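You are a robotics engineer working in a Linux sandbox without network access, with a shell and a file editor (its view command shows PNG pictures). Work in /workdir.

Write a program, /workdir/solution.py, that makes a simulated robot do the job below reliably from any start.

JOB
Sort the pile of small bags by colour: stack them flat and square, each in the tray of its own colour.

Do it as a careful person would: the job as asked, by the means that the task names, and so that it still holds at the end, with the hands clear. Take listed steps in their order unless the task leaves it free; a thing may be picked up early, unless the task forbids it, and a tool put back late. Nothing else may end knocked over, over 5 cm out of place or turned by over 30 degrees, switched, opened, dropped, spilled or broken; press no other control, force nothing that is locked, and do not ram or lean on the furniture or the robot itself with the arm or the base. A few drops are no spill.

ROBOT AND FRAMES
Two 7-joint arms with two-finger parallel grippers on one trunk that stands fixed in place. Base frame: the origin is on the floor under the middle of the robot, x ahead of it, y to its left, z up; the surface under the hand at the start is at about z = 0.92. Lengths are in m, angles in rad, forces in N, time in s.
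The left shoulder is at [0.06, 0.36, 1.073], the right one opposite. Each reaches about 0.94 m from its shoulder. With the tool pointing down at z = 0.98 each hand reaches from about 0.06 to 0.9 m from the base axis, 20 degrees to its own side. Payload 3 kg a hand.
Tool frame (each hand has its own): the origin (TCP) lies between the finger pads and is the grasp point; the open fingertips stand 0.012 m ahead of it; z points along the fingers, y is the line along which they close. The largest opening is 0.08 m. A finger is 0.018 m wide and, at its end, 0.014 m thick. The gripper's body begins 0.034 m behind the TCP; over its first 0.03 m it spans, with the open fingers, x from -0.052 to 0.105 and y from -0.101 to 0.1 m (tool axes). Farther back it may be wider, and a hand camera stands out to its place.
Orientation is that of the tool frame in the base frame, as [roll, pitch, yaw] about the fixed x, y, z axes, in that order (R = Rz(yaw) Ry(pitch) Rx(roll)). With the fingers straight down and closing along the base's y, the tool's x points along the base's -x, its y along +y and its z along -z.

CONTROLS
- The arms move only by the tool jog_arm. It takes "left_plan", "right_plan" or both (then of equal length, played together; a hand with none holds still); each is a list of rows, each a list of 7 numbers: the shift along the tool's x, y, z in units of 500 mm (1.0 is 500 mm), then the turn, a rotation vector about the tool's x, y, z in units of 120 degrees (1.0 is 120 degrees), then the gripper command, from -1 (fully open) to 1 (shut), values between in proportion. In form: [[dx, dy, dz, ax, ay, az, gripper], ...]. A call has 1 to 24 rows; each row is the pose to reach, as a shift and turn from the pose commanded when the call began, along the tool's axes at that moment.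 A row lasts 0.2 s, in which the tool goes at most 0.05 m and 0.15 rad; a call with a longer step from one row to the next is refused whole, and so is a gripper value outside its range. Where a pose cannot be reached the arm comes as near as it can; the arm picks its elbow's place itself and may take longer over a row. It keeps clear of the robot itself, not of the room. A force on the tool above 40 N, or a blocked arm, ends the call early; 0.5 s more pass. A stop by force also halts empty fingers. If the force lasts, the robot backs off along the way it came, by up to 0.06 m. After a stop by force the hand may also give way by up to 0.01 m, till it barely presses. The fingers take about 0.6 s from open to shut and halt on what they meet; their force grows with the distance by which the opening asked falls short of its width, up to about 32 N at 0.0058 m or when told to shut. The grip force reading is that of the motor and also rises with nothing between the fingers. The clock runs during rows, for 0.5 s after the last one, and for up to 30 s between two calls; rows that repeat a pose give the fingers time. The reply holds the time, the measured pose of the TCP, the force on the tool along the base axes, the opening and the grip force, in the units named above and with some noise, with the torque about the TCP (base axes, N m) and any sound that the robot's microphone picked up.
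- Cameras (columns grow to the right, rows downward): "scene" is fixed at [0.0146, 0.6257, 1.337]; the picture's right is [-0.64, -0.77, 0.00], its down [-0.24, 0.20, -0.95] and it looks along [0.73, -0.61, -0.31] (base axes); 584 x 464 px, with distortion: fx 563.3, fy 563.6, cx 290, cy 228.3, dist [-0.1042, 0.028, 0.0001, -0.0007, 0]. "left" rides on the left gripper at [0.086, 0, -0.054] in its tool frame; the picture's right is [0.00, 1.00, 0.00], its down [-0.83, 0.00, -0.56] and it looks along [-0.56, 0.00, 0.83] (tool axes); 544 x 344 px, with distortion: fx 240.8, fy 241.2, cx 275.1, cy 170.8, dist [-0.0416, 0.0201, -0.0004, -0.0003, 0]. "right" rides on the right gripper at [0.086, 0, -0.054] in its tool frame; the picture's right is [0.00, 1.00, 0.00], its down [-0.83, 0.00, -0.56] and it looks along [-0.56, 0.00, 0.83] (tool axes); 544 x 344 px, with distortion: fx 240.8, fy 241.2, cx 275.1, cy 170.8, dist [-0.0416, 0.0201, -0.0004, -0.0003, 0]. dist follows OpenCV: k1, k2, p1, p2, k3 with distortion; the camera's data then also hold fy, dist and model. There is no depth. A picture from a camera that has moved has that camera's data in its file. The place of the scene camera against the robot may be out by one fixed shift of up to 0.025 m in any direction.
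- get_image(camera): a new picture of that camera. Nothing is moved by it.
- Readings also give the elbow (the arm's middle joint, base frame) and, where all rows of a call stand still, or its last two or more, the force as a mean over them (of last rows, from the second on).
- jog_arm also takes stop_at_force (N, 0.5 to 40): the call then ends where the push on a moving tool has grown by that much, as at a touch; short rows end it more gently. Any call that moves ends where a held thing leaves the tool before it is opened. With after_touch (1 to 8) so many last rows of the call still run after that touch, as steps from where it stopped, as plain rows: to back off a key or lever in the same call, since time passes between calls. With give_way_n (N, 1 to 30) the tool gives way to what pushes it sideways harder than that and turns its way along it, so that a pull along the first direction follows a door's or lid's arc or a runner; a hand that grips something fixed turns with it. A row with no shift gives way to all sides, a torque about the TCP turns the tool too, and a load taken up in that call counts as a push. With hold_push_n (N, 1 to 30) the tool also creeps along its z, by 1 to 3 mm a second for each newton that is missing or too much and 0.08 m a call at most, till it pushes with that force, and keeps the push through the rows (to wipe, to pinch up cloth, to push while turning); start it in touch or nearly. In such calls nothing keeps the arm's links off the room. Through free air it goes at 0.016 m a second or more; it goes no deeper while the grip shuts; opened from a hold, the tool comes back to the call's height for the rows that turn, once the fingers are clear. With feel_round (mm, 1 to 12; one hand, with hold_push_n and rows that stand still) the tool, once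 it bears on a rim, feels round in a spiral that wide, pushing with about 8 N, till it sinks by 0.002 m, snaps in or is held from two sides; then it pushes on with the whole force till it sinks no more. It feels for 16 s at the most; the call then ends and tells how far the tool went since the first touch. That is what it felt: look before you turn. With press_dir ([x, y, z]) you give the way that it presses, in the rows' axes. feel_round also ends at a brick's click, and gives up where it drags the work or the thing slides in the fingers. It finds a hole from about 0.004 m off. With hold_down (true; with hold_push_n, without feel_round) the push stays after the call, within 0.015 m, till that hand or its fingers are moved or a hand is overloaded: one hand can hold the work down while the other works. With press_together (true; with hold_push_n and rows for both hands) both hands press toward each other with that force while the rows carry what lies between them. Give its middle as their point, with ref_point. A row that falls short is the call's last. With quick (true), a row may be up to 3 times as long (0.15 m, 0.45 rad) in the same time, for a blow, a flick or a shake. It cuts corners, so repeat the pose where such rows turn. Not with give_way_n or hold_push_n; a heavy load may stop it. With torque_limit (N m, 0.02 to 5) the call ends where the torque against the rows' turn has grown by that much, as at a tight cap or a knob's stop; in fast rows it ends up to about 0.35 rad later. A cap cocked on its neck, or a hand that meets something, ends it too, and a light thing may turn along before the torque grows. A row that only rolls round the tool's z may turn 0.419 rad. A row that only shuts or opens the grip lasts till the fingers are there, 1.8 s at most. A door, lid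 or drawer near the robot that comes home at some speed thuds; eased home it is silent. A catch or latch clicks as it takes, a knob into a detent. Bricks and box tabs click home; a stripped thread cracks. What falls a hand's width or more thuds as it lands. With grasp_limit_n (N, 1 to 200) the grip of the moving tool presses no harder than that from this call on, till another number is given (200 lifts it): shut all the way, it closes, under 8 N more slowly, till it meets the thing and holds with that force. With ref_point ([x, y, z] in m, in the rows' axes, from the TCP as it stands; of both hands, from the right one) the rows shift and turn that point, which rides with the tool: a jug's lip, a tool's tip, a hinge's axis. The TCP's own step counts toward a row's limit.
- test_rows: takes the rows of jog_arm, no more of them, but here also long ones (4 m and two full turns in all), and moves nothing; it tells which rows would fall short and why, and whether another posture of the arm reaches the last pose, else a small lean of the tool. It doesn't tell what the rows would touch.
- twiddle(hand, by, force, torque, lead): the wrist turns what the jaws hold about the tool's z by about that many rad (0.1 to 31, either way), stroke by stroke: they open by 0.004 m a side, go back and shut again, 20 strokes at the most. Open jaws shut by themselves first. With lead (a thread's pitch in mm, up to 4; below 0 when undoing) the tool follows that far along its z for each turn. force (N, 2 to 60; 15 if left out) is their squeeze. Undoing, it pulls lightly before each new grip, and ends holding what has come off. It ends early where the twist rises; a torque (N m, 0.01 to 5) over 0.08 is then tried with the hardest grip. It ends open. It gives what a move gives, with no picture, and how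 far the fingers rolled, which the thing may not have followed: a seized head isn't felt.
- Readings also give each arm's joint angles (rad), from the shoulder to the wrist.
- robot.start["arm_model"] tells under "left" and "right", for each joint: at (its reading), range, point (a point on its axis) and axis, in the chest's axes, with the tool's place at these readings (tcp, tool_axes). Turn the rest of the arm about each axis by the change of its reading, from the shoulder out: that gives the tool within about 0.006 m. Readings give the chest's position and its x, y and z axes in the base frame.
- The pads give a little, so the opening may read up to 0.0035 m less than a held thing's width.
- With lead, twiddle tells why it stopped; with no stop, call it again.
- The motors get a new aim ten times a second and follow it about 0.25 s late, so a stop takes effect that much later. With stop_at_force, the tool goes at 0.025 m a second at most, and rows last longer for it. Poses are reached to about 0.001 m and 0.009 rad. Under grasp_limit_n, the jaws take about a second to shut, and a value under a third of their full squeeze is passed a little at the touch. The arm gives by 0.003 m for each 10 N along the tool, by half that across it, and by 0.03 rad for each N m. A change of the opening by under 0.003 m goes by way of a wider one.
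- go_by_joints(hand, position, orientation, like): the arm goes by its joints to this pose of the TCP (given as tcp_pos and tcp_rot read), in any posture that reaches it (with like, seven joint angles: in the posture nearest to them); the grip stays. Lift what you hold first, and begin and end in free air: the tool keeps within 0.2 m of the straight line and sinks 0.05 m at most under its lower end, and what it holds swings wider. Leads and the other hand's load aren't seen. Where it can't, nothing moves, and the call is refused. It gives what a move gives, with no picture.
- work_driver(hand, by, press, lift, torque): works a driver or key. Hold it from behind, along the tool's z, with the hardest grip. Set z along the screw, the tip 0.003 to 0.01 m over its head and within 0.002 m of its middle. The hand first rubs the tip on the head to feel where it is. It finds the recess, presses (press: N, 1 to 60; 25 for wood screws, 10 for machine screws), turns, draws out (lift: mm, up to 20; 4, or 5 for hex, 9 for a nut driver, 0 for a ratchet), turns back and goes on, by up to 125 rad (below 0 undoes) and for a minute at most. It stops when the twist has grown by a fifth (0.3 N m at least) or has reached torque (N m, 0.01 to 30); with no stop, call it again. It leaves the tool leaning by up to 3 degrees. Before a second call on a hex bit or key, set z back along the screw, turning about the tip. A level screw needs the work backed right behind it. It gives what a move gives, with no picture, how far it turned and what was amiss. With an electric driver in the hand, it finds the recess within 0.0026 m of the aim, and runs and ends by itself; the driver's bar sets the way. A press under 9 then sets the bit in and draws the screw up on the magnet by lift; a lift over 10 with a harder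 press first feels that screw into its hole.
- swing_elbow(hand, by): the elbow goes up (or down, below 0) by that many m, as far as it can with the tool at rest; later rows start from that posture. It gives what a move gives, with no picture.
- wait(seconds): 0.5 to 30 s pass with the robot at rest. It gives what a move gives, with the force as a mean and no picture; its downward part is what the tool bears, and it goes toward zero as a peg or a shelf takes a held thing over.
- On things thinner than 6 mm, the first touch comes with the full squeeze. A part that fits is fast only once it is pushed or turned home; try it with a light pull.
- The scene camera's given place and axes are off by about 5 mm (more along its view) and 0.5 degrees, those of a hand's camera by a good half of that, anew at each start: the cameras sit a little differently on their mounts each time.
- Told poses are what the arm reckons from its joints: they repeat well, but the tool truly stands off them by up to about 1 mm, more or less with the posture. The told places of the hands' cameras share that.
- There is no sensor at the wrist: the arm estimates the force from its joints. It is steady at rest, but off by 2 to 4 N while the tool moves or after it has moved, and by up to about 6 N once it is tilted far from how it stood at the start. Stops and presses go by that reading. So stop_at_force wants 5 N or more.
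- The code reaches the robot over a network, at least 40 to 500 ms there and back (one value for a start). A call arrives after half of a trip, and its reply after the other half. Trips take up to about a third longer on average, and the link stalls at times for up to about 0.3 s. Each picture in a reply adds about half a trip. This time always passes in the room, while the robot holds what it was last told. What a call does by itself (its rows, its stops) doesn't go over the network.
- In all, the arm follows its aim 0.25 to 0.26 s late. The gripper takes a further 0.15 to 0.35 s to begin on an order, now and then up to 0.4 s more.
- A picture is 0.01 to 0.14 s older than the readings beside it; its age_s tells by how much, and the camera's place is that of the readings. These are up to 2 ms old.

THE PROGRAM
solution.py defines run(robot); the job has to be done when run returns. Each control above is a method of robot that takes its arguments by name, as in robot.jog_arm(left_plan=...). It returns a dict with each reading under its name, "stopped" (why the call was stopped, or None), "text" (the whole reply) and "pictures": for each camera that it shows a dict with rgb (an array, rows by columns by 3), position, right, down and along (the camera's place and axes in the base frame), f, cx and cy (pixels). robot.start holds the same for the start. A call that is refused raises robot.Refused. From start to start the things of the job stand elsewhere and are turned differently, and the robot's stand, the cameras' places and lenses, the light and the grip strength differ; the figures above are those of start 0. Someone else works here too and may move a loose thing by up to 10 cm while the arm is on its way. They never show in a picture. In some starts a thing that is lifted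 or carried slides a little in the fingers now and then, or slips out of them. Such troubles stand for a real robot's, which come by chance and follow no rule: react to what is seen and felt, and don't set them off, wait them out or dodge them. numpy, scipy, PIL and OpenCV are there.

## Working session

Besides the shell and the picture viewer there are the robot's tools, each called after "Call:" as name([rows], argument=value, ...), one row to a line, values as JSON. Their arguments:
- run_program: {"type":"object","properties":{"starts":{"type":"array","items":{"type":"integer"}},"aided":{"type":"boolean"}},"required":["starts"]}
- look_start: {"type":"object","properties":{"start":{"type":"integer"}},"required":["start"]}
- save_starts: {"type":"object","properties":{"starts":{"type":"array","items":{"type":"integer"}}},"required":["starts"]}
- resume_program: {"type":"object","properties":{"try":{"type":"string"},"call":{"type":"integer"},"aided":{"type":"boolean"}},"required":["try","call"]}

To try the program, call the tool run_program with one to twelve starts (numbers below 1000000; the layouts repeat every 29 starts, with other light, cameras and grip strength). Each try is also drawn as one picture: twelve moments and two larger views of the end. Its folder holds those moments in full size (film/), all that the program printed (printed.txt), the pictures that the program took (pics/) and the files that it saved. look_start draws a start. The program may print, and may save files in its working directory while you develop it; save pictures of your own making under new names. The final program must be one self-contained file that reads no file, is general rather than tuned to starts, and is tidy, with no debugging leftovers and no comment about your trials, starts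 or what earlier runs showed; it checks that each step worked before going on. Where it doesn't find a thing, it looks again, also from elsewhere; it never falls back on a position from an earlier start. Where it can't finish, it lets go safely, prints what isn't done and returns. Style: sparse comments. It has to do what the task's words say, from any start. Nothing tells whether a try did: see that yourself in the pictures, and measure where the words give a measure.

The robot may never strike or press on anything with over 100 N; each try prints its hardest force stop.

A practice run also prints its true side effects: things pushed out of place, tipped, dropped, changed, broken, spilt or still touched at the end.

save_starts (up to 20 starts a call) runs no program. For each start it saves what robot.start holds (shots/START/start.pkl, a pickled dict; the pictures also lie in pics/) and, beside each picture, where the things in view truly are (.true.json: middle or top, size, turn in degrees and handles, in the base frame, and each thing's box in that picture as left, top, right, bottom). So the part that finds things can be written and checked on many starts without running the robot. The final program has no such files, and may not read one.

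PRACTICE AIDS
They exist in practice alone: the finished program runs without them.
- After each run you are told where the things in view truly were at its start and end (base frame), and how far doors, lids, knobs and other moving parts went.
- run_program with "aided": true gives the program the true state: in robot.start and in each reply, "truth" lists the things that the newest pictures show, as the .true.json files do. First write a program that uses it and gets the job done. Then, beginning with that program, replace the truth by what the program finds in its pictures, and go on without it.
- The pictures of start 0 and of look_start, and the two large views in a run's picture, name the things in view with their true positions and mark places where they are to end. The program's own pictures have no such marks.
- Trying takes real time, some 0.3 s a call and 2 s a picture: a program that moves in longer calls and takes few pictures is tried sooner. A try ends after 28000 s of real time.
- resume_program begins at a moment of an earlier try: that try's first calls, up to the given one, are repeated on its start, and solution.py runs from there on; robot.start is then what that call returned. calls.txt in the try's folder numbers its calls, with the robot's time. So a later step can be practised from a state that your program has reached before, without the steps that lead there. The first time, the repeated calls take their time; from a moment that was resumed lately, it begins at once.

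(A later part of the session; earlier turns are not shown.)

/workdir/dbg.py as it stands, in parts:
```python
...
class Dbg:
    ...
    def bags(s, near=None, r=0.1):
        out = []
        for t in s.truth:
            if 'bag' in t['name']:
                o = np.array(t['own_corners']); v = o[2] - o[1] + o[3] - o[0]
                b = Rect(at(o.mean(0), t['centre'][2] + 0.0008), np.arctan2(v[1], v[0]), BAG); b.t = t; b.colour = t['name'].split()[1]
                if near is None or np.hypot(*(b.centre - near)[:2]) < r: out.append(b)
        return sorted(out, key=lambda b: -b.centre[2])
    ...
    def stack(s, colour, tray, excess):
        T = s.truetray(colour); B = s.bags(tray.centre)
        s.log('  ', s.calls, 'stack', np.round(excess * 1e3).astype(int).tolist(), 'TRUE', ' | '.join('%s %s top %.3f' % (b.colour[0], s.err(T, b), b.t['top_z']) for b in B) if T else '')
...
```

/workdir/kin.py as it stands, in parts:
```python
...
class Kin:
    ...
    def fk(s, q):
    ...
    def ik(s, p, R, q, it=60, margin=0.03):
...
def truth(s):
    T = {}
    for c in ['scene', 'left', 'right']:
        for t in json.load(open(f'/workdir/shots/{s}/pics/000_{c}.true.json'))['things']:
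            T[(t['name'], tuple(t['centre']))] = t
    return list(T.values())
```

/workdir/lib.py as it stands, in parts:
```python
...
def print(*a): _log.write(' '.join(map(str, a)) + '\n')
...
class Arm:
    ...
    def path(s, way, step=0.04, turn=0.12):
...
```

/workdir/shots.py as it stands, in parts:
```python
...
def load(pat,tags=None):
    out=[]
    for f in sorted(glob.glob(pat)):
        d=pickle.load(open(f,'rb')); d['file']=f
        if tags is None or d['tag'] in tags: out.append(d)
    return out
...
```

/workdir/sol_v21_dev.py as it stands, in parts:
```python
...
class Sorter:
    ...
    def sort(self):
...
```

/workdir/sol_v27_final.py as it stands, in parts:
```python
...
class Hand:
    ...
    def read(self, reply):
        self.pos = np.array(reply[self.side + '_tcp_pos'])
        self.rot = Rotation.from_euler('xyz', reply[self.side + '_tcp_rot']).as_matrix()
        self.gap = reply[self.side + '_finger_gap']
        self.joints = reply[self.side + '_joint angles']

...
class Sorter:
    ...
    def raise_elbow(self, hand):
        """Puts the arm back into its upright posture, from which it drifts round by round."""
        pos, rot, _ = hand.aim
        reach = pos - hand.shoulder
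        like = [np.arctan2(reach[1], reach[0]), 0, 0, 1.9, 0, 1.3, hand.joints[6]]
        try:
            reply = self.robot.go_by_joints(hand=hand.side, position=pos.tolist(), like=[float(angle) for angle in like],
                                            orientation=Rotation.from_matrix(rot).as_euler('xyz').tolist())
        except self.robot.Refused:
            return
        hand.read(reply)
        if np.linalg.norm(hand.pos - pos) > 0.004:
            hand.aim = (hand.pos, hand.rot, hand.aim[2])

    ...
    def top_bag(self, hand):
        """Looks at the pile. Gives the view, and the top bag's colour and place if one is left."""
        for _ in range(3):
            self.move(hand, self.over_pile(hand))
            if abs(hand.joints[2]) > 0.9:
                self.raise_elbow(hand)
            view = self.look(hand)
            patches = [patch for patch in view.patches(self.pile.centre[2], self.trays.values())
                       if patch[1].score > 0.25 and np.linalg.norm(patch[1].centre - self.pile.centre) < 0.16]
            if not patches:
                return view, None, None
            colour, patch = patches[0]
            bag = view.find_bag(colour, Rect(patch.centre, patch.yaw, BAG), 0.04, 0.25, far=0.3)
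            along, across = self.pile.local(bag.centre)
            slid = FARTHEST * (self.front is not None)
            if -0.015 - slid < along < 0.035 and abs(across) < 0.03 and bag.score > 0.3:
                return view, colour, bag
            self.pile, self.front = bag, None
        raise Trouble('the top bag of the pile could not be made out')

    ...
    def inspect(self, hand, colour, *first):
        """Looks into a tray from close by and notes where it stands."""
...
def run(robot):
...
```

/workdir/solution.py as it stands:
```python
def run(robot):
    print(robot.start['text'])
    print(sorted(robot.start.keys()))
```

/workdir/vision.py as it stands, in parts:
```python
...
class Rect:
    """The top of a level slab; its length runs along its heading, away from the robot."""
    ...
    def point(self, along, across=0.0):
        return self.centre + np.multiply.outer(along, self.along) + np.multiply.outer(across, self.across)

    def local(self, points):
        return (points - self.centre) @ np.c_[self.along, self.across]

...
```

```bash
cd /workdir && python3 - <<'EOF'
import pickle, json, glob, numpy as np
np.set_printoptions(precision=2, suppress=True, linewidth=160)
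s = pickle.load(open(sorted(glob.glob('shots/*/start.pkl'))[0],'rb'))
print(np.array(s['arm_model']['left']['range']).T)
rng=np.array(s['arm_model']['left']['range'])
for f in sorted(glob.glob('runs/02[46]_*/truth.jsonl')):
    R=[json.loads(l) for l in open(f)]
    for side in ('left','right'):
        Q=np.array([r['q'] for r in R if r.get('side')==side])
        print(f.split('/')[1], side[0], 'min', Q.min(0), 'max', Q.max(0), 'margin %.2f'%np.minimum(Q-rng[:,0], rng[:,1]-Q).min())
EOF
```

```text
[[-2.86 -1.73 -2.86  0.1  -2.86 -0.58 -3.65]
 [ 2.86  1.73  2.86  3.04  2.86  3.12  2.08]]
024_start204 l min [-0.27 -0.83 -0.17  1.51 -1.49  0.3  -2.06] max [0.53 0.52 0.62 2.48 0.15 1.59 0.82] margin 0.56
024_start204 r min [-0.53 -0.58 -0.17  1.39 -1.31  0.12 -1.51] max [0.27 0.65 1.05 2.49 0.08 1.6  0.53] margin 0.55
024_start206 l min [-2.19 -0.89 -0.56  1.52 -1.9  -0.24 -2.19] max [0.78 0.47 2.44 3.03 0.78 1.6  0.48] margin 0.00
024_start206 r min [ 0.06 -0.61 -0.31  1.74 -1.13  0.3  -1.35] max [0.79 0.44 0.68 2.17 0.06 1.59 0.94] margin 0.87
024_start207 l min [-1.83 -0.84 -0.19  1.48 -1.22  0.37 -1.79] max [0.32 1.19 2.39 2.64 0.19 1.99 0.65] margin 0.40
024_start207 r min [-0.29 -0.63 -0.38  1.39 -1.48  0.16 -1.86] max [0.67 0.62 1.02 2.55 0.06 1.59 0.76] margin 0.49
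024_start209 l min [-0.49 -0.83 -0.15  1.59 -1.09  0.31 -1.6 ] max [0.27 0.5  0.81 2.44 0.24 1.6  0.61] margin 0.60
024_start209 r min [-0.36 -0.59 -0.19  1.26 -2.09 -0.05 -2.41] max [0.48 0.65 0.9  2.56 0.17 1.59 0.85] margin 0.48
024_start211 l min [-2.21 -0.85 -0.24  1.29 -1.14 -0.2  -2.02] max [0.47 0.66 2.52 2.92 0.51 1.6  0.57] margin 0.12
024_start211 r min [-0.22 -0.61 -0.29  1.6  -1.26  0.3  -1.51] max [0.59 0.45 0.59 2.26 0.13 1.59 0.83] margin 0.78
024_start212 l min [-1.19 -0.86 -0.27  1.23 -1.31  0.22 -1.58] max [0.41 0.86 1.88 2.58 0.28 1.6  0.56] margin 0.45
024_start212 r min [-0.27 -0.68 -0.48  1.58 -1.64  0.25 -2.09] max [0.77 0.51 0.92 2.57 0.07 1.6  0.83] margin 0.47
024_start214 l min [-2.26 -0.83 -0.18  1.53 -1.14 -0.22 -2.21] max [0.44 0.53 2.5  2.88 0.29 1.6  0.7 ] margin 0.15
024_start214 r min [-0.34 -0.67 -0.47  1.77 -1.2   0.29 -1.41] max [0.7  0.39 1.22 2.33 0.13 1.6  0.73] margin 0.71
024_start7 l min [-0.19 -1.02 -1.24  1.54 -2.06  0.07 -1.79] max [1.49 0.47 0.4  3.03 0.36 1.79 0.58] margin 0.01
024_start7 r min [ 0.09 -0.7  -0.53  1.02 -0.84  0.34 -1.61] max [1.39 0.64 0.53 2.16 0.03 1.62 1.03] margin 0.87
026_start207 l min [-1.   -0.84 -0.19  1.47 -1.22  0.41 -1.79] max [0.32 0.75 1.77 2.64 0.19 1.59 0.65] margin 0.40
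026_start207 r min [-0.68 -0.64 -0.38  1.39 -1.47  0.15 -1.89] max [0.61 0.66 1.52 2.55 0.06 1.59 0.76] margin 0.49
026_start215 l min [-2.05 -0.86 -0.28  1.53 -1.01  0.15 -1.63] max [0.44 0.45 2.5  2.79 0.46 1.59 0.52] margin 0.25
026_start215 r min [-0.25 -0.69 -0.49  1.78 -1.5   0.28 -1.98] max [0.77 0.49 0.91 2.49 0.02 1.61 0.9 ] margin 0.54
026_start216 l min [-2.19 -0.85 -0.25  1.43 -0.94 -0.35 -2.05] max [0.46 0.53 2.53 3.02 0.43 1.6  0.37] margin 0.02
026_start216 r min [ 0.12 -0.63 -0.36  1.46 -1.09  0.36 -1.37] max [0.96 0.62 0.52 2.17 0.04 1.59 0.95] margin 0.87
026_start218 l min [-2.08 -0.85 -0.27  1.53 -1.    0.16 -1.68] max [0.45 0.44 2.52 2.76 0.43 1.59 0.56] margin 0.28
026_start218 r min [-0.32 -0.6  -0.27  1.85 -1.46  0.25 -1.94] max [0.47 0.41 1.25 2.54 0.12 1.6  0.85] margin 0.50
026_start219 l min [-2.2  -0.87 -0.47  1.52 -0.9  -0.45 -2.41] max [0.79 0.51 2.5  3.04 0.69 1.6  0.42] margin -0.00
026_start219 r min [ 0.04 -0.62 -0.35  1.37 -1.02  0.45 -1.21] max [0.95 0.55 0.46 2.17 0.06 1.59 0.94] margin 0.87
026_start220 l min [-2.27 -0.83 -0.16  1.57 -1.17 -0.22 -2.09] max [0.33 0.97 2.77 2.74 0.26 1.8  0.65] margin 0.09
026_start220 r min [-0.31 -0.67 -0.46  1.24 -1.27  0.19 -1.58] max [0.84 0.7  1.05 2.33 0.06 1.6  0.74] margin 0.71
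```

```bash
cd /workdir && python3 - <<'EOF'
import json, numpy as np
np.set_printoptions(precision=2, suppress=True, linewidth=160)
import glob
f=sorted(glob.glob('runs/026_*/truth.jsonl'))
print(f)
R=[json.loads(l) for l in open(f[1])]
for r in R:
    if r.get('side')=='left' and 40<r['n']<135: print(r['n'], r['aim'], np.array(r['q']))
EOF
```

```text
['runs/026_start207/truth.jsonl', 'runs/026_start215/truth.jsonl', 'runs/026_start216/truth.jsonl', 'runs/026_start218/truth.jsonl', 'runs/026_start219/truth.jsonl', 'runs/026_start220/truth.jsonl']
42 [0.454, 0.114, 1.108] [ 0.38 -0.28  0.17  2.28  0.05  1.15 -0.89]
44 [0.398, 0.083, 1.005] [-0.06 -0.53  0.85  2.79 -0.79  0.33  0.1 ]
45 [0.659, 0.204, 1.176] [-0.04 -0.13  0.25  2.25 -0.71  0.21 -0.71]
47 [0.708, 0.204, 0.996] [-0.13  0.29  0.36  2.08 -0.61  0.33 -0.85]
48 [0.708, 0.204, 0.996] [-0.13  0.29  0.35  2.08 -0.62  0.33 -0.85]
49 [0.699, 0.212, 1.096] [-0.14  0.18  0.44  1.88 -0.41  0.83 -1.04]
51 [0.454, 0.114, 1.106] [-0.04 -0.33  0.55  2.28  0.18  1.15 -0.99]
53 [0.496, 0.094, 0.98] [-0.05  0.01  0.6   2.31 -0.01  0.82 -0.84]
54 [0.454, 0.114, 1.106] [-0.09 -0.34  0.59  2.28  0.21  1.15 -1.02]
56 [0.41, 0.071, 1.003] [-0.34 -0.73  1.25  2.78 -0.03  0.24 -0.41]
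57 [0.659, 0.017, 1.176] [-1.29 -0.4   1.73  1.99 -0.21  0.33 -0.79]
59 [0.708, 0.017, 0.996] [-2.02 -0.56  2.46  1.8   0.14  0.43 -1.08]
60 [0.708, 0.017, 0.996] [-2.02 -0.56  2.46  1.8   0.13  0.43 -1.08]
61 [0.699, 0.025, 1.096] [-1.99 -0.52  2.38  1.53  0.07  0.98 -1.08]
63 [0.454, 0.114, 1.104] [-1.76  0.38  2.4   2.28 -0.28  1.16 -0.63]
64 [0.454, 0.114, 1.104] [-0.02 -0.33  0.53  2.28  0.18  1.14 -0.99]
66 [0.42, 0.45, 1.25] [-0.19 -0.58 -0.04  2.17 -0.02  1.54 -1.63]
80 [0.454, 0.114, 1.102] [ 0.02 -0.31  0.5   2.29  0.16  1.14 -0.98]
82 [0.491, 0.089, 0.976] [-0.01  0.01  0.57  2.32 -0.    0.81 -0.69]
83 [0.454, 0.114, 1.102] [-0.05 -0.33  0.56  2.29  0.19  1.14 -1.  ]
85 [0.409, 0.055, 0.998] [-0.38 -0.7   1.3   2.69 -0.17  0.37 -0.18]
86 [0.659, 0.204, 1.175] [-0.55 -0.17  0.75  2.28 -0.45  0.15 -0.91]
88 [0.708, 0.204, 0.998] [-0.64  0.44  0.91  2.03 -1.    0.48 -0.62]
89 [0.708, 0.204, 0.998] [-0.64  0.44  0.9   2.03 -1.    0.48 -0.62]
90 [0.699, 0.212, 1.095] [-0.73  0.34  1.1   1.86 -0.69  0.93 -0.87]
92 [0.454, 0.114, 1.1] [-0.53 -0.51  0.96  2.27  0.44  1.21 -1.21]
93 [0.454, 0.114, 1.1] [-0.02 -0.32  0.53  2.29  0.17  1.13 -0.99]
95 [0.42, 0.45, 1.25] [-0.17 -0.58 -0.05  2.17 -0.03  1.55 -1.62]
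109 [0.454, 0.114, 1.098] [ 0.02 -0.31  0.5   2.29  0.16  1.13 -0.98]
111 [0.492, 0.104, 0.972] [-0.   -0.    0.54  2.35  0.    0.8  -0.81]
112 [0.454, 0.114, 1.098] [-0.04 -0.32  0.55  2.29  0.18  1.13 -1.  ]
114 [0.411, 0.058, 0.995] [-0.39 -0.69  1.29  2.72 -0.19  0.29 -0.23]
115 [0.658, 0.017, 1.175] [-1.33 -0.35  1.78  1.98 -0.33  0.34 -0.71]
117 [0.707, 0.017, 0.998] [-2.05 -0.55  2.49  1.8   0.09  0.44 -1.05]
118 [0.707, 0.017, 0.998] [-2.05 -0.55  2.49  1.8   0.09  0.43 -1.05]
119 [0.698, 0.025, 1.095] [-2.03 -0.5   2.43  1.53  0.04  0.98 -1.06]
121 [0.454, 0.114, 1.096] [-1.84  0.35  2.46  2.3  -0.24  1.13 -0.65]
122 [0.454, 0.114, 1.096] [-0.03 -0.31  0.54  2.29  0.17  1.13 -0.99]
124 [0.496, 0.104, 0.97] [-0.05  0.01  0.58  2.34 -0.    0.79 -0.82]
125 [0.454, 0.114, 1.096] [-0.07 -0.33  0.58  2.3   0.19  1.12 -1.  ]
127 [0.411, 0.073, 0.993] [-0.38 -0.72  1.29  2.76 -0.11  0.27 -0.28]
128 [0.658, 0.017, 1.175] [-1.33 -0.34  1.78  1.98 -0.34  0.35 -0.69]
130 [0.707, 0.017, 1.0] [-2.05 -0.55  2.5   1.8   0.09  0.44 -1.05]
131 [0.707, 0.017, 1.0] [-2.05 -0.55  2.49  1.8   0.09  0.44 -1.05]
132 [0.698, 0.025, 1.095] [-2.02 -0.5   2.43  1.53  0.04  0.97 -1.06]
134 [0.454, 0.114, 1.094] [-1.86  0.35  2.47  2.3  -0.24  1.13 -0.66]
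```

Call:
save_starts(starts=[250,215,216,219,220])

```text
shots/250: start.pkl, pics/000_scene.true.json, pics/000_right.true.json, pics/000_left.true.json
shots/215: start.pkl, pics/000_scene.true.json, pics/000_right.true.json, pics/000_left.true.json
shots/216: start.pkl, pics/000_scene.true.json, pics/000_right.true.json, pics/000_left.true.json
shots/219: start.pkl, pics/000_scene.true.json, pics/000_right.true.json, pics/000_left.true.json
shots/220: start.pkl, pics/000_scene.true.json, pics/000_right.true.json, pics/000_left.true.json
```

```bash
cd /workdir && cp sol_v27_final.py solution.py && python3 - <<'EOF'
import pickle, glob, numpy as np
np.set_printoptions(precision=3, suppress=True, linewidth=160)
s = pickle.load(open(sorted(glob.glob('shots/*/start.pkl'))[0],'rb'))
for side in ('left','right'):
    m=s['arm_model'][side]
    print(side, 'at', m['at']); print(np.c_[np.array(m['axis']), np.array(m['point']), np.array(m['range'])])
EOF
ls shots | tr '\n' ' '; nproc
```

```text
left at [-0.00367, -0.3276, -0.01309, 1.93662, -0.00384, 1.5317, -0.01588]
[[ 0.     0.    -1.     0.06   0.36   0.    -2.862  2.862]
 [-0.004  1.     0.     0.06   0.36   0.    -1.728  1.728]
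 [ 0.322  0.001 -0.947 -0.042  0.36   0.299 -2.862  2.862]
 [-0.016  1.    -0.004  0.036  0.361  0.326  0.105  3.037]
 [-0.999 -0.016  0.038  0.423  0.367  0.394 -2.862  2.862]
 [-0.016  1.    -0.     0.423  0.367  0.394 -0.576  3.124]
 [-0.001  0.     1.     0.511  0.369  0.287 -3.648  2.077]]
right at [0.31154, 0.25342, 0.08255, 1.5221, -0.02112, 1.36712, 0.39602]
[[ 0.     0.     1.     0.06  -0.36   0.    -2.862  2.862]
 [-0.306  0.952  0.     0.06  -0.36   0.    -1.728  1.728]
 [ 0.239  0.077  0.968  0.135 -0.336  0.306 -2.862  2.862]
 [-0.381  0.924  0.021  0.209 -0.305  0.285  0.105  3.037]
 [ 0.904  0.377 -0.202  0.572 -0.155  0.288 -2.862  2.862]
 [-0.385  0.923  0.     0.572 -0.155  0.288 -0.576  3.124]
 [-0.    -0.    -1.     0.653 -0.121  0.181 -3.648  2.077]]
0 1 10 11 12 13 14 15 16 17 18 19 2 20 21 215 216 219 22 220 23 24 25 250 26 27 28 3 4 5 6 7 8 9 2
```

```bash
cd /workdir && cat > rec.py <<'EOF'
"""Replays a try's pictures through the program and records the absolute poses it commands."""
import sys, glob, json, pickle, inspect, os, numpy as np
from PIL import Image
from scipy.spatial.transform import Rotation as Rot
import sol_v27_final as S
def record(folder):
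    n = int(folder.split('start')[1])
    st = pickle.load(open(f'shots/{n if os.path.exists(f"shots/{n}") else n % 29}/start.pkl', 'rb'))
    pics = [f for f in sorted(glob.glob(folder + '/pics/*.png')) if '/000_' not in f]
    calls = []
    class R:
        start = st
        class Refused(Exception): pass
        P = {s: (np.array(st[s + '_tcp_pos']), Rot.from_euler('xyz', st[s + '_tcp_rot']).as_matrix(), 0.08) for s in ('left', 'right')}
        def reply(r):
            o = dict(stopped=None)
            for s, (p, M, g) in r.P.items():
                o.update({s + '_tcp_pos': p, s + '_tcp_rot': Rot.from_matrix(M).as_euler('xyz'), s + '_finger_gap': max(g, 0.0018), s + '_joint angles': [0] * 7})
            return o
        def tags(r): return [f.function for f in inspect.stack()[2:8]]
        def jog_arm(r, **kw):
            c = {}
            for k, rows in kw.items():
                s = k[:-5]; p, M, _ = r.P[s]
                c[s] = [(p + M @ np.array(w[:3]) * 0.5, M @ Rot.from_rotvec(np.array(w[3:6]) * np.radians(120)).as_matrix(), (1 - w[6]) * 0.04) for w in rows]
                r.P[s] = c[s][-1]
            calls.append(('jog', r.tags(), c)); return r.reply()
        def go_by_joints(r, **kw):
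            calls.append(('go', r.tags(), kw['hand'])); return r.reply()
        def get_image(r, camera):
            if not pics: raise StopIteration
            f = pics.pop(0)
            if not f.endswith(camera + '.png'): print('diverged', f, camera); raise StopIteration
            d = json.load(open(f[:-4] + '.json')); d['rgb'] = np.array(Image.open(f).convert('RGB'))
            for k in ('position', 'right', 'down', 'along'): d[k] = np.array(d[k])
            calls.append(('pic', r.tags(), camera)); return dict(pictures={camera: d})
    try: S.run(R())
    except StopIteration: pass
    pickle.dump((n, calls), open('rec/' + folder.split('/')[-1] + '.pkl', 'wb'))
    print(folder, len(calls), 'left', len(pics), flush=True)
os.makedirs('rec', exist_ok=True)
for f in sys.argv[1:]: record(f)
EOF
time (python3 rec.py runs/028_start250 runs/026_start215 runs/026_start216 & python3 rec.py runs/026_start219 runs/026_start220; wait)
```

```text
runs/028_start250 119 left 0
runs/026_start219 192 left 0
runs/026_start215 176 left 0
runs/026_start220 172 left 0
runs/026_start216 178 left 0
real	0m23.891s
user	0m38.483s
sys	0m1.420s
```

```bash
cd /workdir && cat > mimic.py <<'EOF'
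import pickle, json, os, sys, numpy as np
from scipy.spatial.transform import Rotation as Rot
from kin import Kin
np.set_printoptions(precision=2, suppress=True, linewidth=170)
def load(name):
    n, calls = pickle.load(open(f'rec/{name}.pkl', 'rb'))
    st = pickle.load(open(f'shots/{n if os.path.exists(f"shots/{n}") else n % 29}/start.pkl', 'rb'))
    return st, calls
def track(K, q, poses, sub=2, W=None, lam=1e-4):
    Q = []; p0, r0 = K.fk(q)[:2]; worst = 0
    for p, r, _ in poses:
        w = Rot.from_matrix(r0.T @ r).as_rotvec()
        for t in np.arange(1, sub + 1) / sub:
            q, e = K.ik(p0 + t * (p - p0), r0 @ Rot.from_rotvec(t * w).as_matrix(), q, margin=0.0)
        Q.append(q); p0, r0 = p, r; worst = max(worst, e)
    return np.array(Q), worst
def nearest(K, p, r, like):
    q, e = K.ik(p, r, like)
    for _ in range(30):
        pp, RR, P, A = K.fk(q); J = np.r_[np.cross(A, pp - P).T, A.T]; n = np.linalg.svd(J)[2][-1]
        d = n @ (np.array(like) - q)
        if abs(d) < 0.005: break
        q, e = K.ik(p, r, q + 0.5 * d * n)
    return q, e
if __name__ == '__main__':
    for name in sys.argv[1:]:
        st, calls = load(name); K = {s: Kin(st, s) for s in ('left', 'right')}
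        log = [json.loads(l) for l in open(f'runs/{name}/truth.jsonl')]
        log = {s: [r for r in log if r.get('side') == s] for s in K}
        errs = []
        for s in K:
            q = np.array(st[s + '_joint angles']); i = 0
            for kind, tags, c in calls:
                if kind != 'jog' or s not in c: continue
                if 'play' == tags[0] and i < len(log[s]):
                    Q, e = track(K[s], q, c[s]); r = log[s][i]; i += 1
                    assert np.linalg.norm(c[s][-1][0] - r['aim']) < 0.004, (r, c[s][-1][0])
                    errs.append((np.abs(Q[-1] - r['q']).max(), s, r['n'], tags[2:4], Q[-1], np.array(r['q'])))
                    q = np.array(r['q'])
                    if i < len(log[s]) and log[s][i]['aim'] == r['aim'] and np.abs(np.subtract(log[s][i]['q'], q)).max() > 0.1:
                        q = np.array(log[s][i]['q']); i += 1
        print(name, np.percentile([e[0] for e in errs], [50, 75, 90, 100]))
        for e in sorted(errs, key=lambda e: -e[0])[:5]: print('  ', *e[1:])
EOF
python3 mimic.py 026_start215 026_start219 2>&1 | tail -20
```

```text
026_start215 [0.01 0.02 0.03 0.13]
   left 171 ['hover', 'carry'] [-1.38 -0.29  1.85  1.97 -0.47  0.36 -0.61] [-1.33 -0.34  1.78  1.98 -0.33  0.34 -0.7 ]
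   left 115 ['hover', 'carry'] [-1.38 -0.29  1.84  1.97 -0.46  0.36 -0.62] [-1.33 -0.35  1.78  1.98 -0.33  0.34 -0.71]
   left 57 ['hover', 'carry'] [-1.33 -0.35  1.77  1.98 -0.31  0.34 -0.72] [-1.29 -0.4   1.73  1.99 -0.21  0.33 -0.79]
   left 168 ['inch', 'slide_out'] [ 0.   -0.3   0.52  2.31  0.17  1.11 -0.98] [-0.05 -0.32  0.56  2.31  0.19  1.11 -1.01]
   left 128 ['hover', 'carry'] [-1.35 -0.32  1.8   1.98 -0.38  0.35 -0.67] [-1.33 -0.34  1.78  1.98 -0.34  0.35 -0.69]
026_start219 [0.01 0.02 0.04 1.06]
   left 50 ['grip', 'take'] [ 0.75 -0.38 -0.12  3.04  0.52 -0.34 -1.96] [ 0.08 -0.39  0.21  3.03 -0.54 -0.34 -1.12]
   left 9 ['calibrate', 'prepare'] [ 0.4  -0.87  0.01  3.04  0.08  0.37 -1.68] [ 0.35 -0.87  0.09  3.04  0.24  0.37 -1.78]
   left 183 ['grip', 'take'] [ 0.86 -0.22 -0.09  2.97  0.75 -0.46 -1.97] [ 0.79 -0.23 -0.03  2.98  0.69 -0.45 -1.93]
   left 60 ['inch', 'slide_out'] [ 0.55 -0.26 -0.13  2.26 -0.04  1.14 -1.59] [ 0.62 -0.27 -0.2   2.26 -0.05  1.14 -1.58]
   left 96 ['grip', 'take'] [ 0.14 -0.36  0.66  3.    0.59 -0.31 -1.64] [ 0.12 -0.36  0.67  3.01  0.53 -0.31 -1.58]
```

```bash
cd /workdir && cat > kinsim.py <<'EOF'
"""The program's motions on a kinematic robot, with true positions in place of vision."""
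import sys, pickle, importlib, inspect, numpy as np
from scipy.spatial.transform import Rotation as Rot
from kin import Kin, truth
from mimic import nearest
np.set_printoptions(precision=2, suppress=True, linewidth=170)
def fast_ik(K, p, R, q):
    return K.ik(p, R, q, it=12, margin=0.0)
class Robot:
    class Refused(Exception): pass
    def __init__(r, st):
        r.start = st; r.K = {s: Kin(st, s) for s in ('left', 'right')}
        r.q = {s: np.array(st[s + '_joint angles']) for s in r.K}
        r.cmd = {s: (np.array(st[s + '_tcp_pos']), Rot.from_euler('xyz', st[s + '_tcp_rot']).as_matrix()) for s in r.K}
        r.gap = dict(left=0.08, right=0.08); r.hist = []; r.events = []; r.gos = 0
    def reply(r, extra={}):
        o = dict(stopped=None, text='', **extra)
        for s, K in r.K.items():
            p, M = K.fk(r.q[s])[:2]
            o.update({s + '_tcp_pos': p, s + '_tcp_rot': Rot.from_matrix(M).as_euler('xyz'), s + '_finger_gap': max(r.gap[s], 0.0018), s + '_joint angles': r.q[s].tolist()})
        return o
    def tag(r):
        return next(f.function for f in inspect.stack(0)[2:] if f.function not in ('play', 'move', 'jog', 'tag'))
    def jog_arm(r, **kw):
        tag = r.tag(); extra = {}
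        for k, rows in kw.items():
            s = k[:-5]; P, M = r.cmd[s]; K = r.K[s]; p0, r0 = P, M; q = r.q[s]; short = False
            for w in rows:
                p, m = P + M @ np.array(w[:3]) * 0.5, M @ Rot.from_rotvec(np.array(w[3:6]) * np.radians(120)).as_matrix()
                d = Rot.from_matrix(r0.T @ m).as_rotvec(); n = 1 + (np.linalg.norm(p - p0) > 0.015 or np.linalg.norm(d) > 0.05); qq = q
                for t in np.arange(1, n + 1) / n:
                    q, e = fast_ik(K, p0 + t * (p - p0), r0 @ Rot.from_rotvec(t * d).as_matrix(), q)
                r.hist.append((s, tag, q, e, np.abs(q - qq).max(), K.fk(q)[2])); p0, r0 = p, m; r.gap[s] = (1 - w[6]) * 0.04
                short |= e > 0.004
            r.q[s] = q; r.cmd[s] = (p, m) if e < 0.004 else K.fk(q)[:2]
            if short: r.events.append((s, tag, 'SHORT' if e > 0.004 else 'mid', q.round(2).tolist())); extra[s + ' hand out of reach, approached as far as the arm can'] = ''
        return r.reply(extra)
    def go_by_joints(r, hand, position, orientation, like):
        M = Rot.from_euler('xyz', orientation).as_matrix(); r.gos += 1
        q, e = nearest(r.K[hand], np.array(position), M, like)
        if e > 0.002: r.events.append((hand, 'go refused')); raise r.Refused('no')
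        r.q[hand] = q; r.cmd[hand] = (np.array(position), M)
        return r.reply()
def simulate(S, n, shift=(0, 0, 0), start=None):
    st = pickle.load(open(f'shots/{start or n}/start.pkl', 'rb')); T = truth(n % 29); bags = []
    for t in T:
        if 'bag' in t['name']:
            o = np.array(t['own_corners']); v = o[2] - o[1] + o[3] - o[0]
            bags.append([t['name'].split()[1], S.Rect(S.at(o.mean(0), t['centre'][2] + 0.0008) + [*shift[:2], 0], np.arctan2(v[1], v[0]) + shift[2], S.BAG, 1)])
    bags.sort(key=lambda b: b[1].centre[2])
    trays = {t['name'].split()[0]: S.Rect(S.at(t['centre'], 0.936), np.radians((t['yaw'] + 180) % 180 - 90), S.TRAY, 1) for t in T if t['name'].endswith(' tray')}
    assert len(trays) == 3
    top = lambda: S.Rect(bags[-1][1].centre, bags[-1][1].yaw, S.BAG, 1)
    class V:
        def patches(v, z, masked=()): return [(bags[-1][0], top())] if bags else []
        def find_bag(v, *a, **k): return top()
        def pile_front(v, bag): return bag.point(min([bag.local(b.point(-0.1, y))[0] for _, b in bags for y in (-0.025, 0.025)]))
        def follower(v, *a): return None
        def excess(v, *a): return np.zeros(4)
        def search(v, *a, **k): return None
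        def tray(v, c): return None
    S.find_mount = lambda *a: (np.zeros(6), top())
    base = getattr(S, 'Base', None) or S.Sorter; S.Base = base
    class Sorter(base):
        def look(s, hand): return V()
        def find_tray(s, view, colour, *a): return trays[colour]
        def find_pile(s, view): return (bags[-1][0], top()) if bags else None
        def inch(s, hand, bag, length, press):
            base.inch(s, hand, bag, length, press); bags[-1][1] = S.Rect(bag.point(-0.95 * length), bag.yaw, S.BAG, 1)
        def straighten(s, *a):
            bags.pop(); base.straighten(s, *a)
    S.Sorter = Sorter
    R = Robot(st); S.run(R)
    return R, len(bags)
def report(n, R, left):
    out = []
    for s in ('left', 'right'):
        H = [h for h in R.hist if h[0] == s]; Q = np.array([h[2] for h in H]); rng = R.K[s].rng
        m = np.minimum(Q - rng[:, 0], rng[:, 1] - Q).min(0)
        out.append('%s m%.2f(j%d) q5 %.2f q6 %5.2f dq %.2f e%4.1f el %.2f' % (s[0], m.min(), m.argmin() + 1, np.abs(Q[:, 4]).max(), Q[:, 5].min(), max(h[4] for h in H), 1e3 * max(h[3] for h in H), min(h[5][3][2] for h in H)))
    print('%3s' % str(n), 'left', left, 'go %2d' % R.gos, ' | '.join(out), R.events[:2], len(R.events) or '', flush=True)
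if __name__ == '__main__':
    S = importlib.import_module(sys.argv[1])
    for n in (map(int, sys.argv[2:]) if sys.argv[2:] else range(29)):
        report(n, *simulate(S, n))
EOF
time python3 kinsim.py sol_v27_final 250 18 7 16
```

```text
250 left 0 go  4 l m0.00(j4) q5 1.38 q6 -0.48 dq 0.65 e 0.4 el 1.27 | r m0.79(j4) q5 0.87 q6  0.35 dq 0.28 e 0.3 el 1.26 [] 
 18 left 0 go  4 l m0.00(j4) q5 1.40 q6 -0.49 dq 0.67 e 0.3 el 1.27 | r m0.79(j4) q5 0.87 q6  0.35 dq 0.28 e 0.3 el 1.26 [] 
Not done: the pile is not sorted, as an arm was stopped on its way
  7 left 9 go  1 l m0.00(j4) q5 2.86 q6 -0.58 dq 0.59 e155.3 el 1.30 | r m0.79(j4) q5 0.84 q6  0.33 dq 0.29 e 0.2 el 1.24 [('left', 'hover', 'SHORT', [-1.98, -0.53, 2.11, 1.36, -2.86, -0.58, 1.82]), ('left', 'carry', 'SHORT', [-1.94, -0.49, 2.07, 1.37, -2.86, -0.58, 1.8])] 14
 16 left 0 go  3 l m0.00(j4) q5 2.21 q6 -0.40 dq 0.63 e 0.3 el 1.23 | r m0.77(j4) q5 1.05 q6  0.43 dq 0.28 e 0.2 el 1.25 [] 
real	0m7.459s
user	0m7.572s
sys	0m0.048s
```

```bash
cd /workdir && cat > sweep.py <<'EOF'
import sys, types, io, contextlib, numpy as np
import kinsim
src = open('sol_v27_final.py').read()
def variant(delta, thr):
    s = src
    if delta is not None:
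        s = s.replace("like = [np.arctan2(reach[1], reach[0]), 0, 0, 1.9, 0, 1.3, hand.joints[6]]",
                      f"like = [-hand.sign * np.arctan2(reach[1], reach[0]) + {delta}, 0, -({delta}), 1.9, 0, 1.3, hand.joints[6]]")
        s = s.replace("if abs(hand.joints[2]) > 0.9:", f"if abs(hand.joints[2] + {delta}) > {thr}:")
    m = types.ModuleType('m'); exec(s, m.__dict__); return m
def score(S, tag):
    rows = []
    for n in range(29):
        with contextlib.redirect_stdout(io.StringIO()): R, left = kinsim.simulate(S, n)
        r = [left > 0, len(R.events) > 0, R.gos]
        for s in ('left', 'right'):
            H = [h for h in R.hist if h[0] == s]; Q = np.array([h[2] for h in H]); rng = R.K[s].rng
            r += [np.minimum(Q - rng[:, 0], rng[:, 1] - Q)[:, [0, 1, 2, 4, 5, 6]].min(), np.abs(Q[:, 4]).max(), max(h[4] for h in H), min(h[5][3][2] for h in H)]
        rows.append(r)
    A = np.array(rows, float)
    print(tag, 'fail', np.nonzero(A[:, 0])[0], 'ev', np.nonzero(A[:, 1])[0], 'gos %.1f' % A[:, 2].mean(),
          *['| margin %.2f/%.2f q5 %.2f/%.2f dq %.2f/%.2f elbow %.2f' % (A[:, i].min(), np.percentile(A[:, i], 20), A[:, i + 1].max(), np.percentile(A[:, i + 1], 80), A[:, i + 2].max(), np.percentile(A[:, i + 2], 80), A[:, i + 3].min()) for i in (3, 7)], flush=True)
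if __name__ == '__main__':
    for a in sys.argv[1:]:
        d, t = eval(a); score(variant(d, t), a)
EOF
time (python3 sweep.py None,0 0,0.9 0,0.3 0.4,0.3 > s1.txt & python3 sweep.py "(-0.4,0.3)" "(-0.8,0.3)" "(0.8,0.3)" "(-1.2,0.3)" > s2.txt; wait); cat s1.txt s2.txt
```

```text
None,0 fail [7] ev [7] gos 5.1 | margin 0.00/0.21 q5 2.86/1.40 dq 0.67/0.63 elbow 1.20 | margin 0.00/0.55 q5 2.24/1.44 dq 0.92/0.39 elbow 1.21
0,0.9 fail [7] ev [7] gos 3.5 | margin 0.00/0.21 q5 2.86/1.49 dq 0.67/0.57 elbow 1.20 | margin 0.00/0.55 q5 2.24/1.44 dq 0.92/0.39 elbow 1.21
0,0.3 fail [] ev [] gos 8.0 | margin 0.09/0.23 q5 1.83/1.49 dq 0.77/0.46 elbow 1.23 | margin 0.18/0.69 q5 1.94/1.44 dq 0.89/0.37 elbow 1.21
0.4,0.3 fail [ 5  7 13 26] ev [ 5  7 13 25 26] gos 8.0 | margin 0.00/0.16 q5 2.86/1.67 dq 1.70/0.50 elbow 1.21 | margin 0.00/0.67 q5 2.86/1.46 dq 1.87/0.40 elbow 1.20
(-0.4,0.3) fail [] ev [25] gos 7.4 | margin 0.09/0.22 q5 1.58/1.48 dq 0.85/0.58 elbow 1.21 | margin 0.00/0.72 q5 2.32/1.46 dq 1.73/0.39 elbow 1.21
(-0.8,0.3) fail [14 16 18 27] ev [14 16 18 27] gos 8.5 | margin 0.00/0.14 q5 2.33/1.75 dq 0.95/0.69 elbow 1.20 | margin 0.00/0.23 q5 2.32/1.48 dq 1.44/0.58 elbow 1.20
(0.8,0.3) fail [ 2  5  7 14 16 18 27] ev [ 2  5  7 14 16 18 27] gos 10.0 | margin 0.00/0.25 q5 2.86/1.94 dq 1.10/0.59 elbow 1.22 | margin 0.00/0.07 q5 2.86/1.57 dq 1.51/0.65 elbow 1.18
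(-1.2,0.3) fail [ 3 27] ev [ 3 27] gos 10.6 | margin 0.00/0.02 q5 2.86/2.11 dq 1.23/0.75 elbow 1.18 | margin 0.00/0.20 q5 2.31/1.50 dq 1.30/0.72 elbow 1.20
real	4m55.836s
user	9m40.969s
sys	0m1.087s
```

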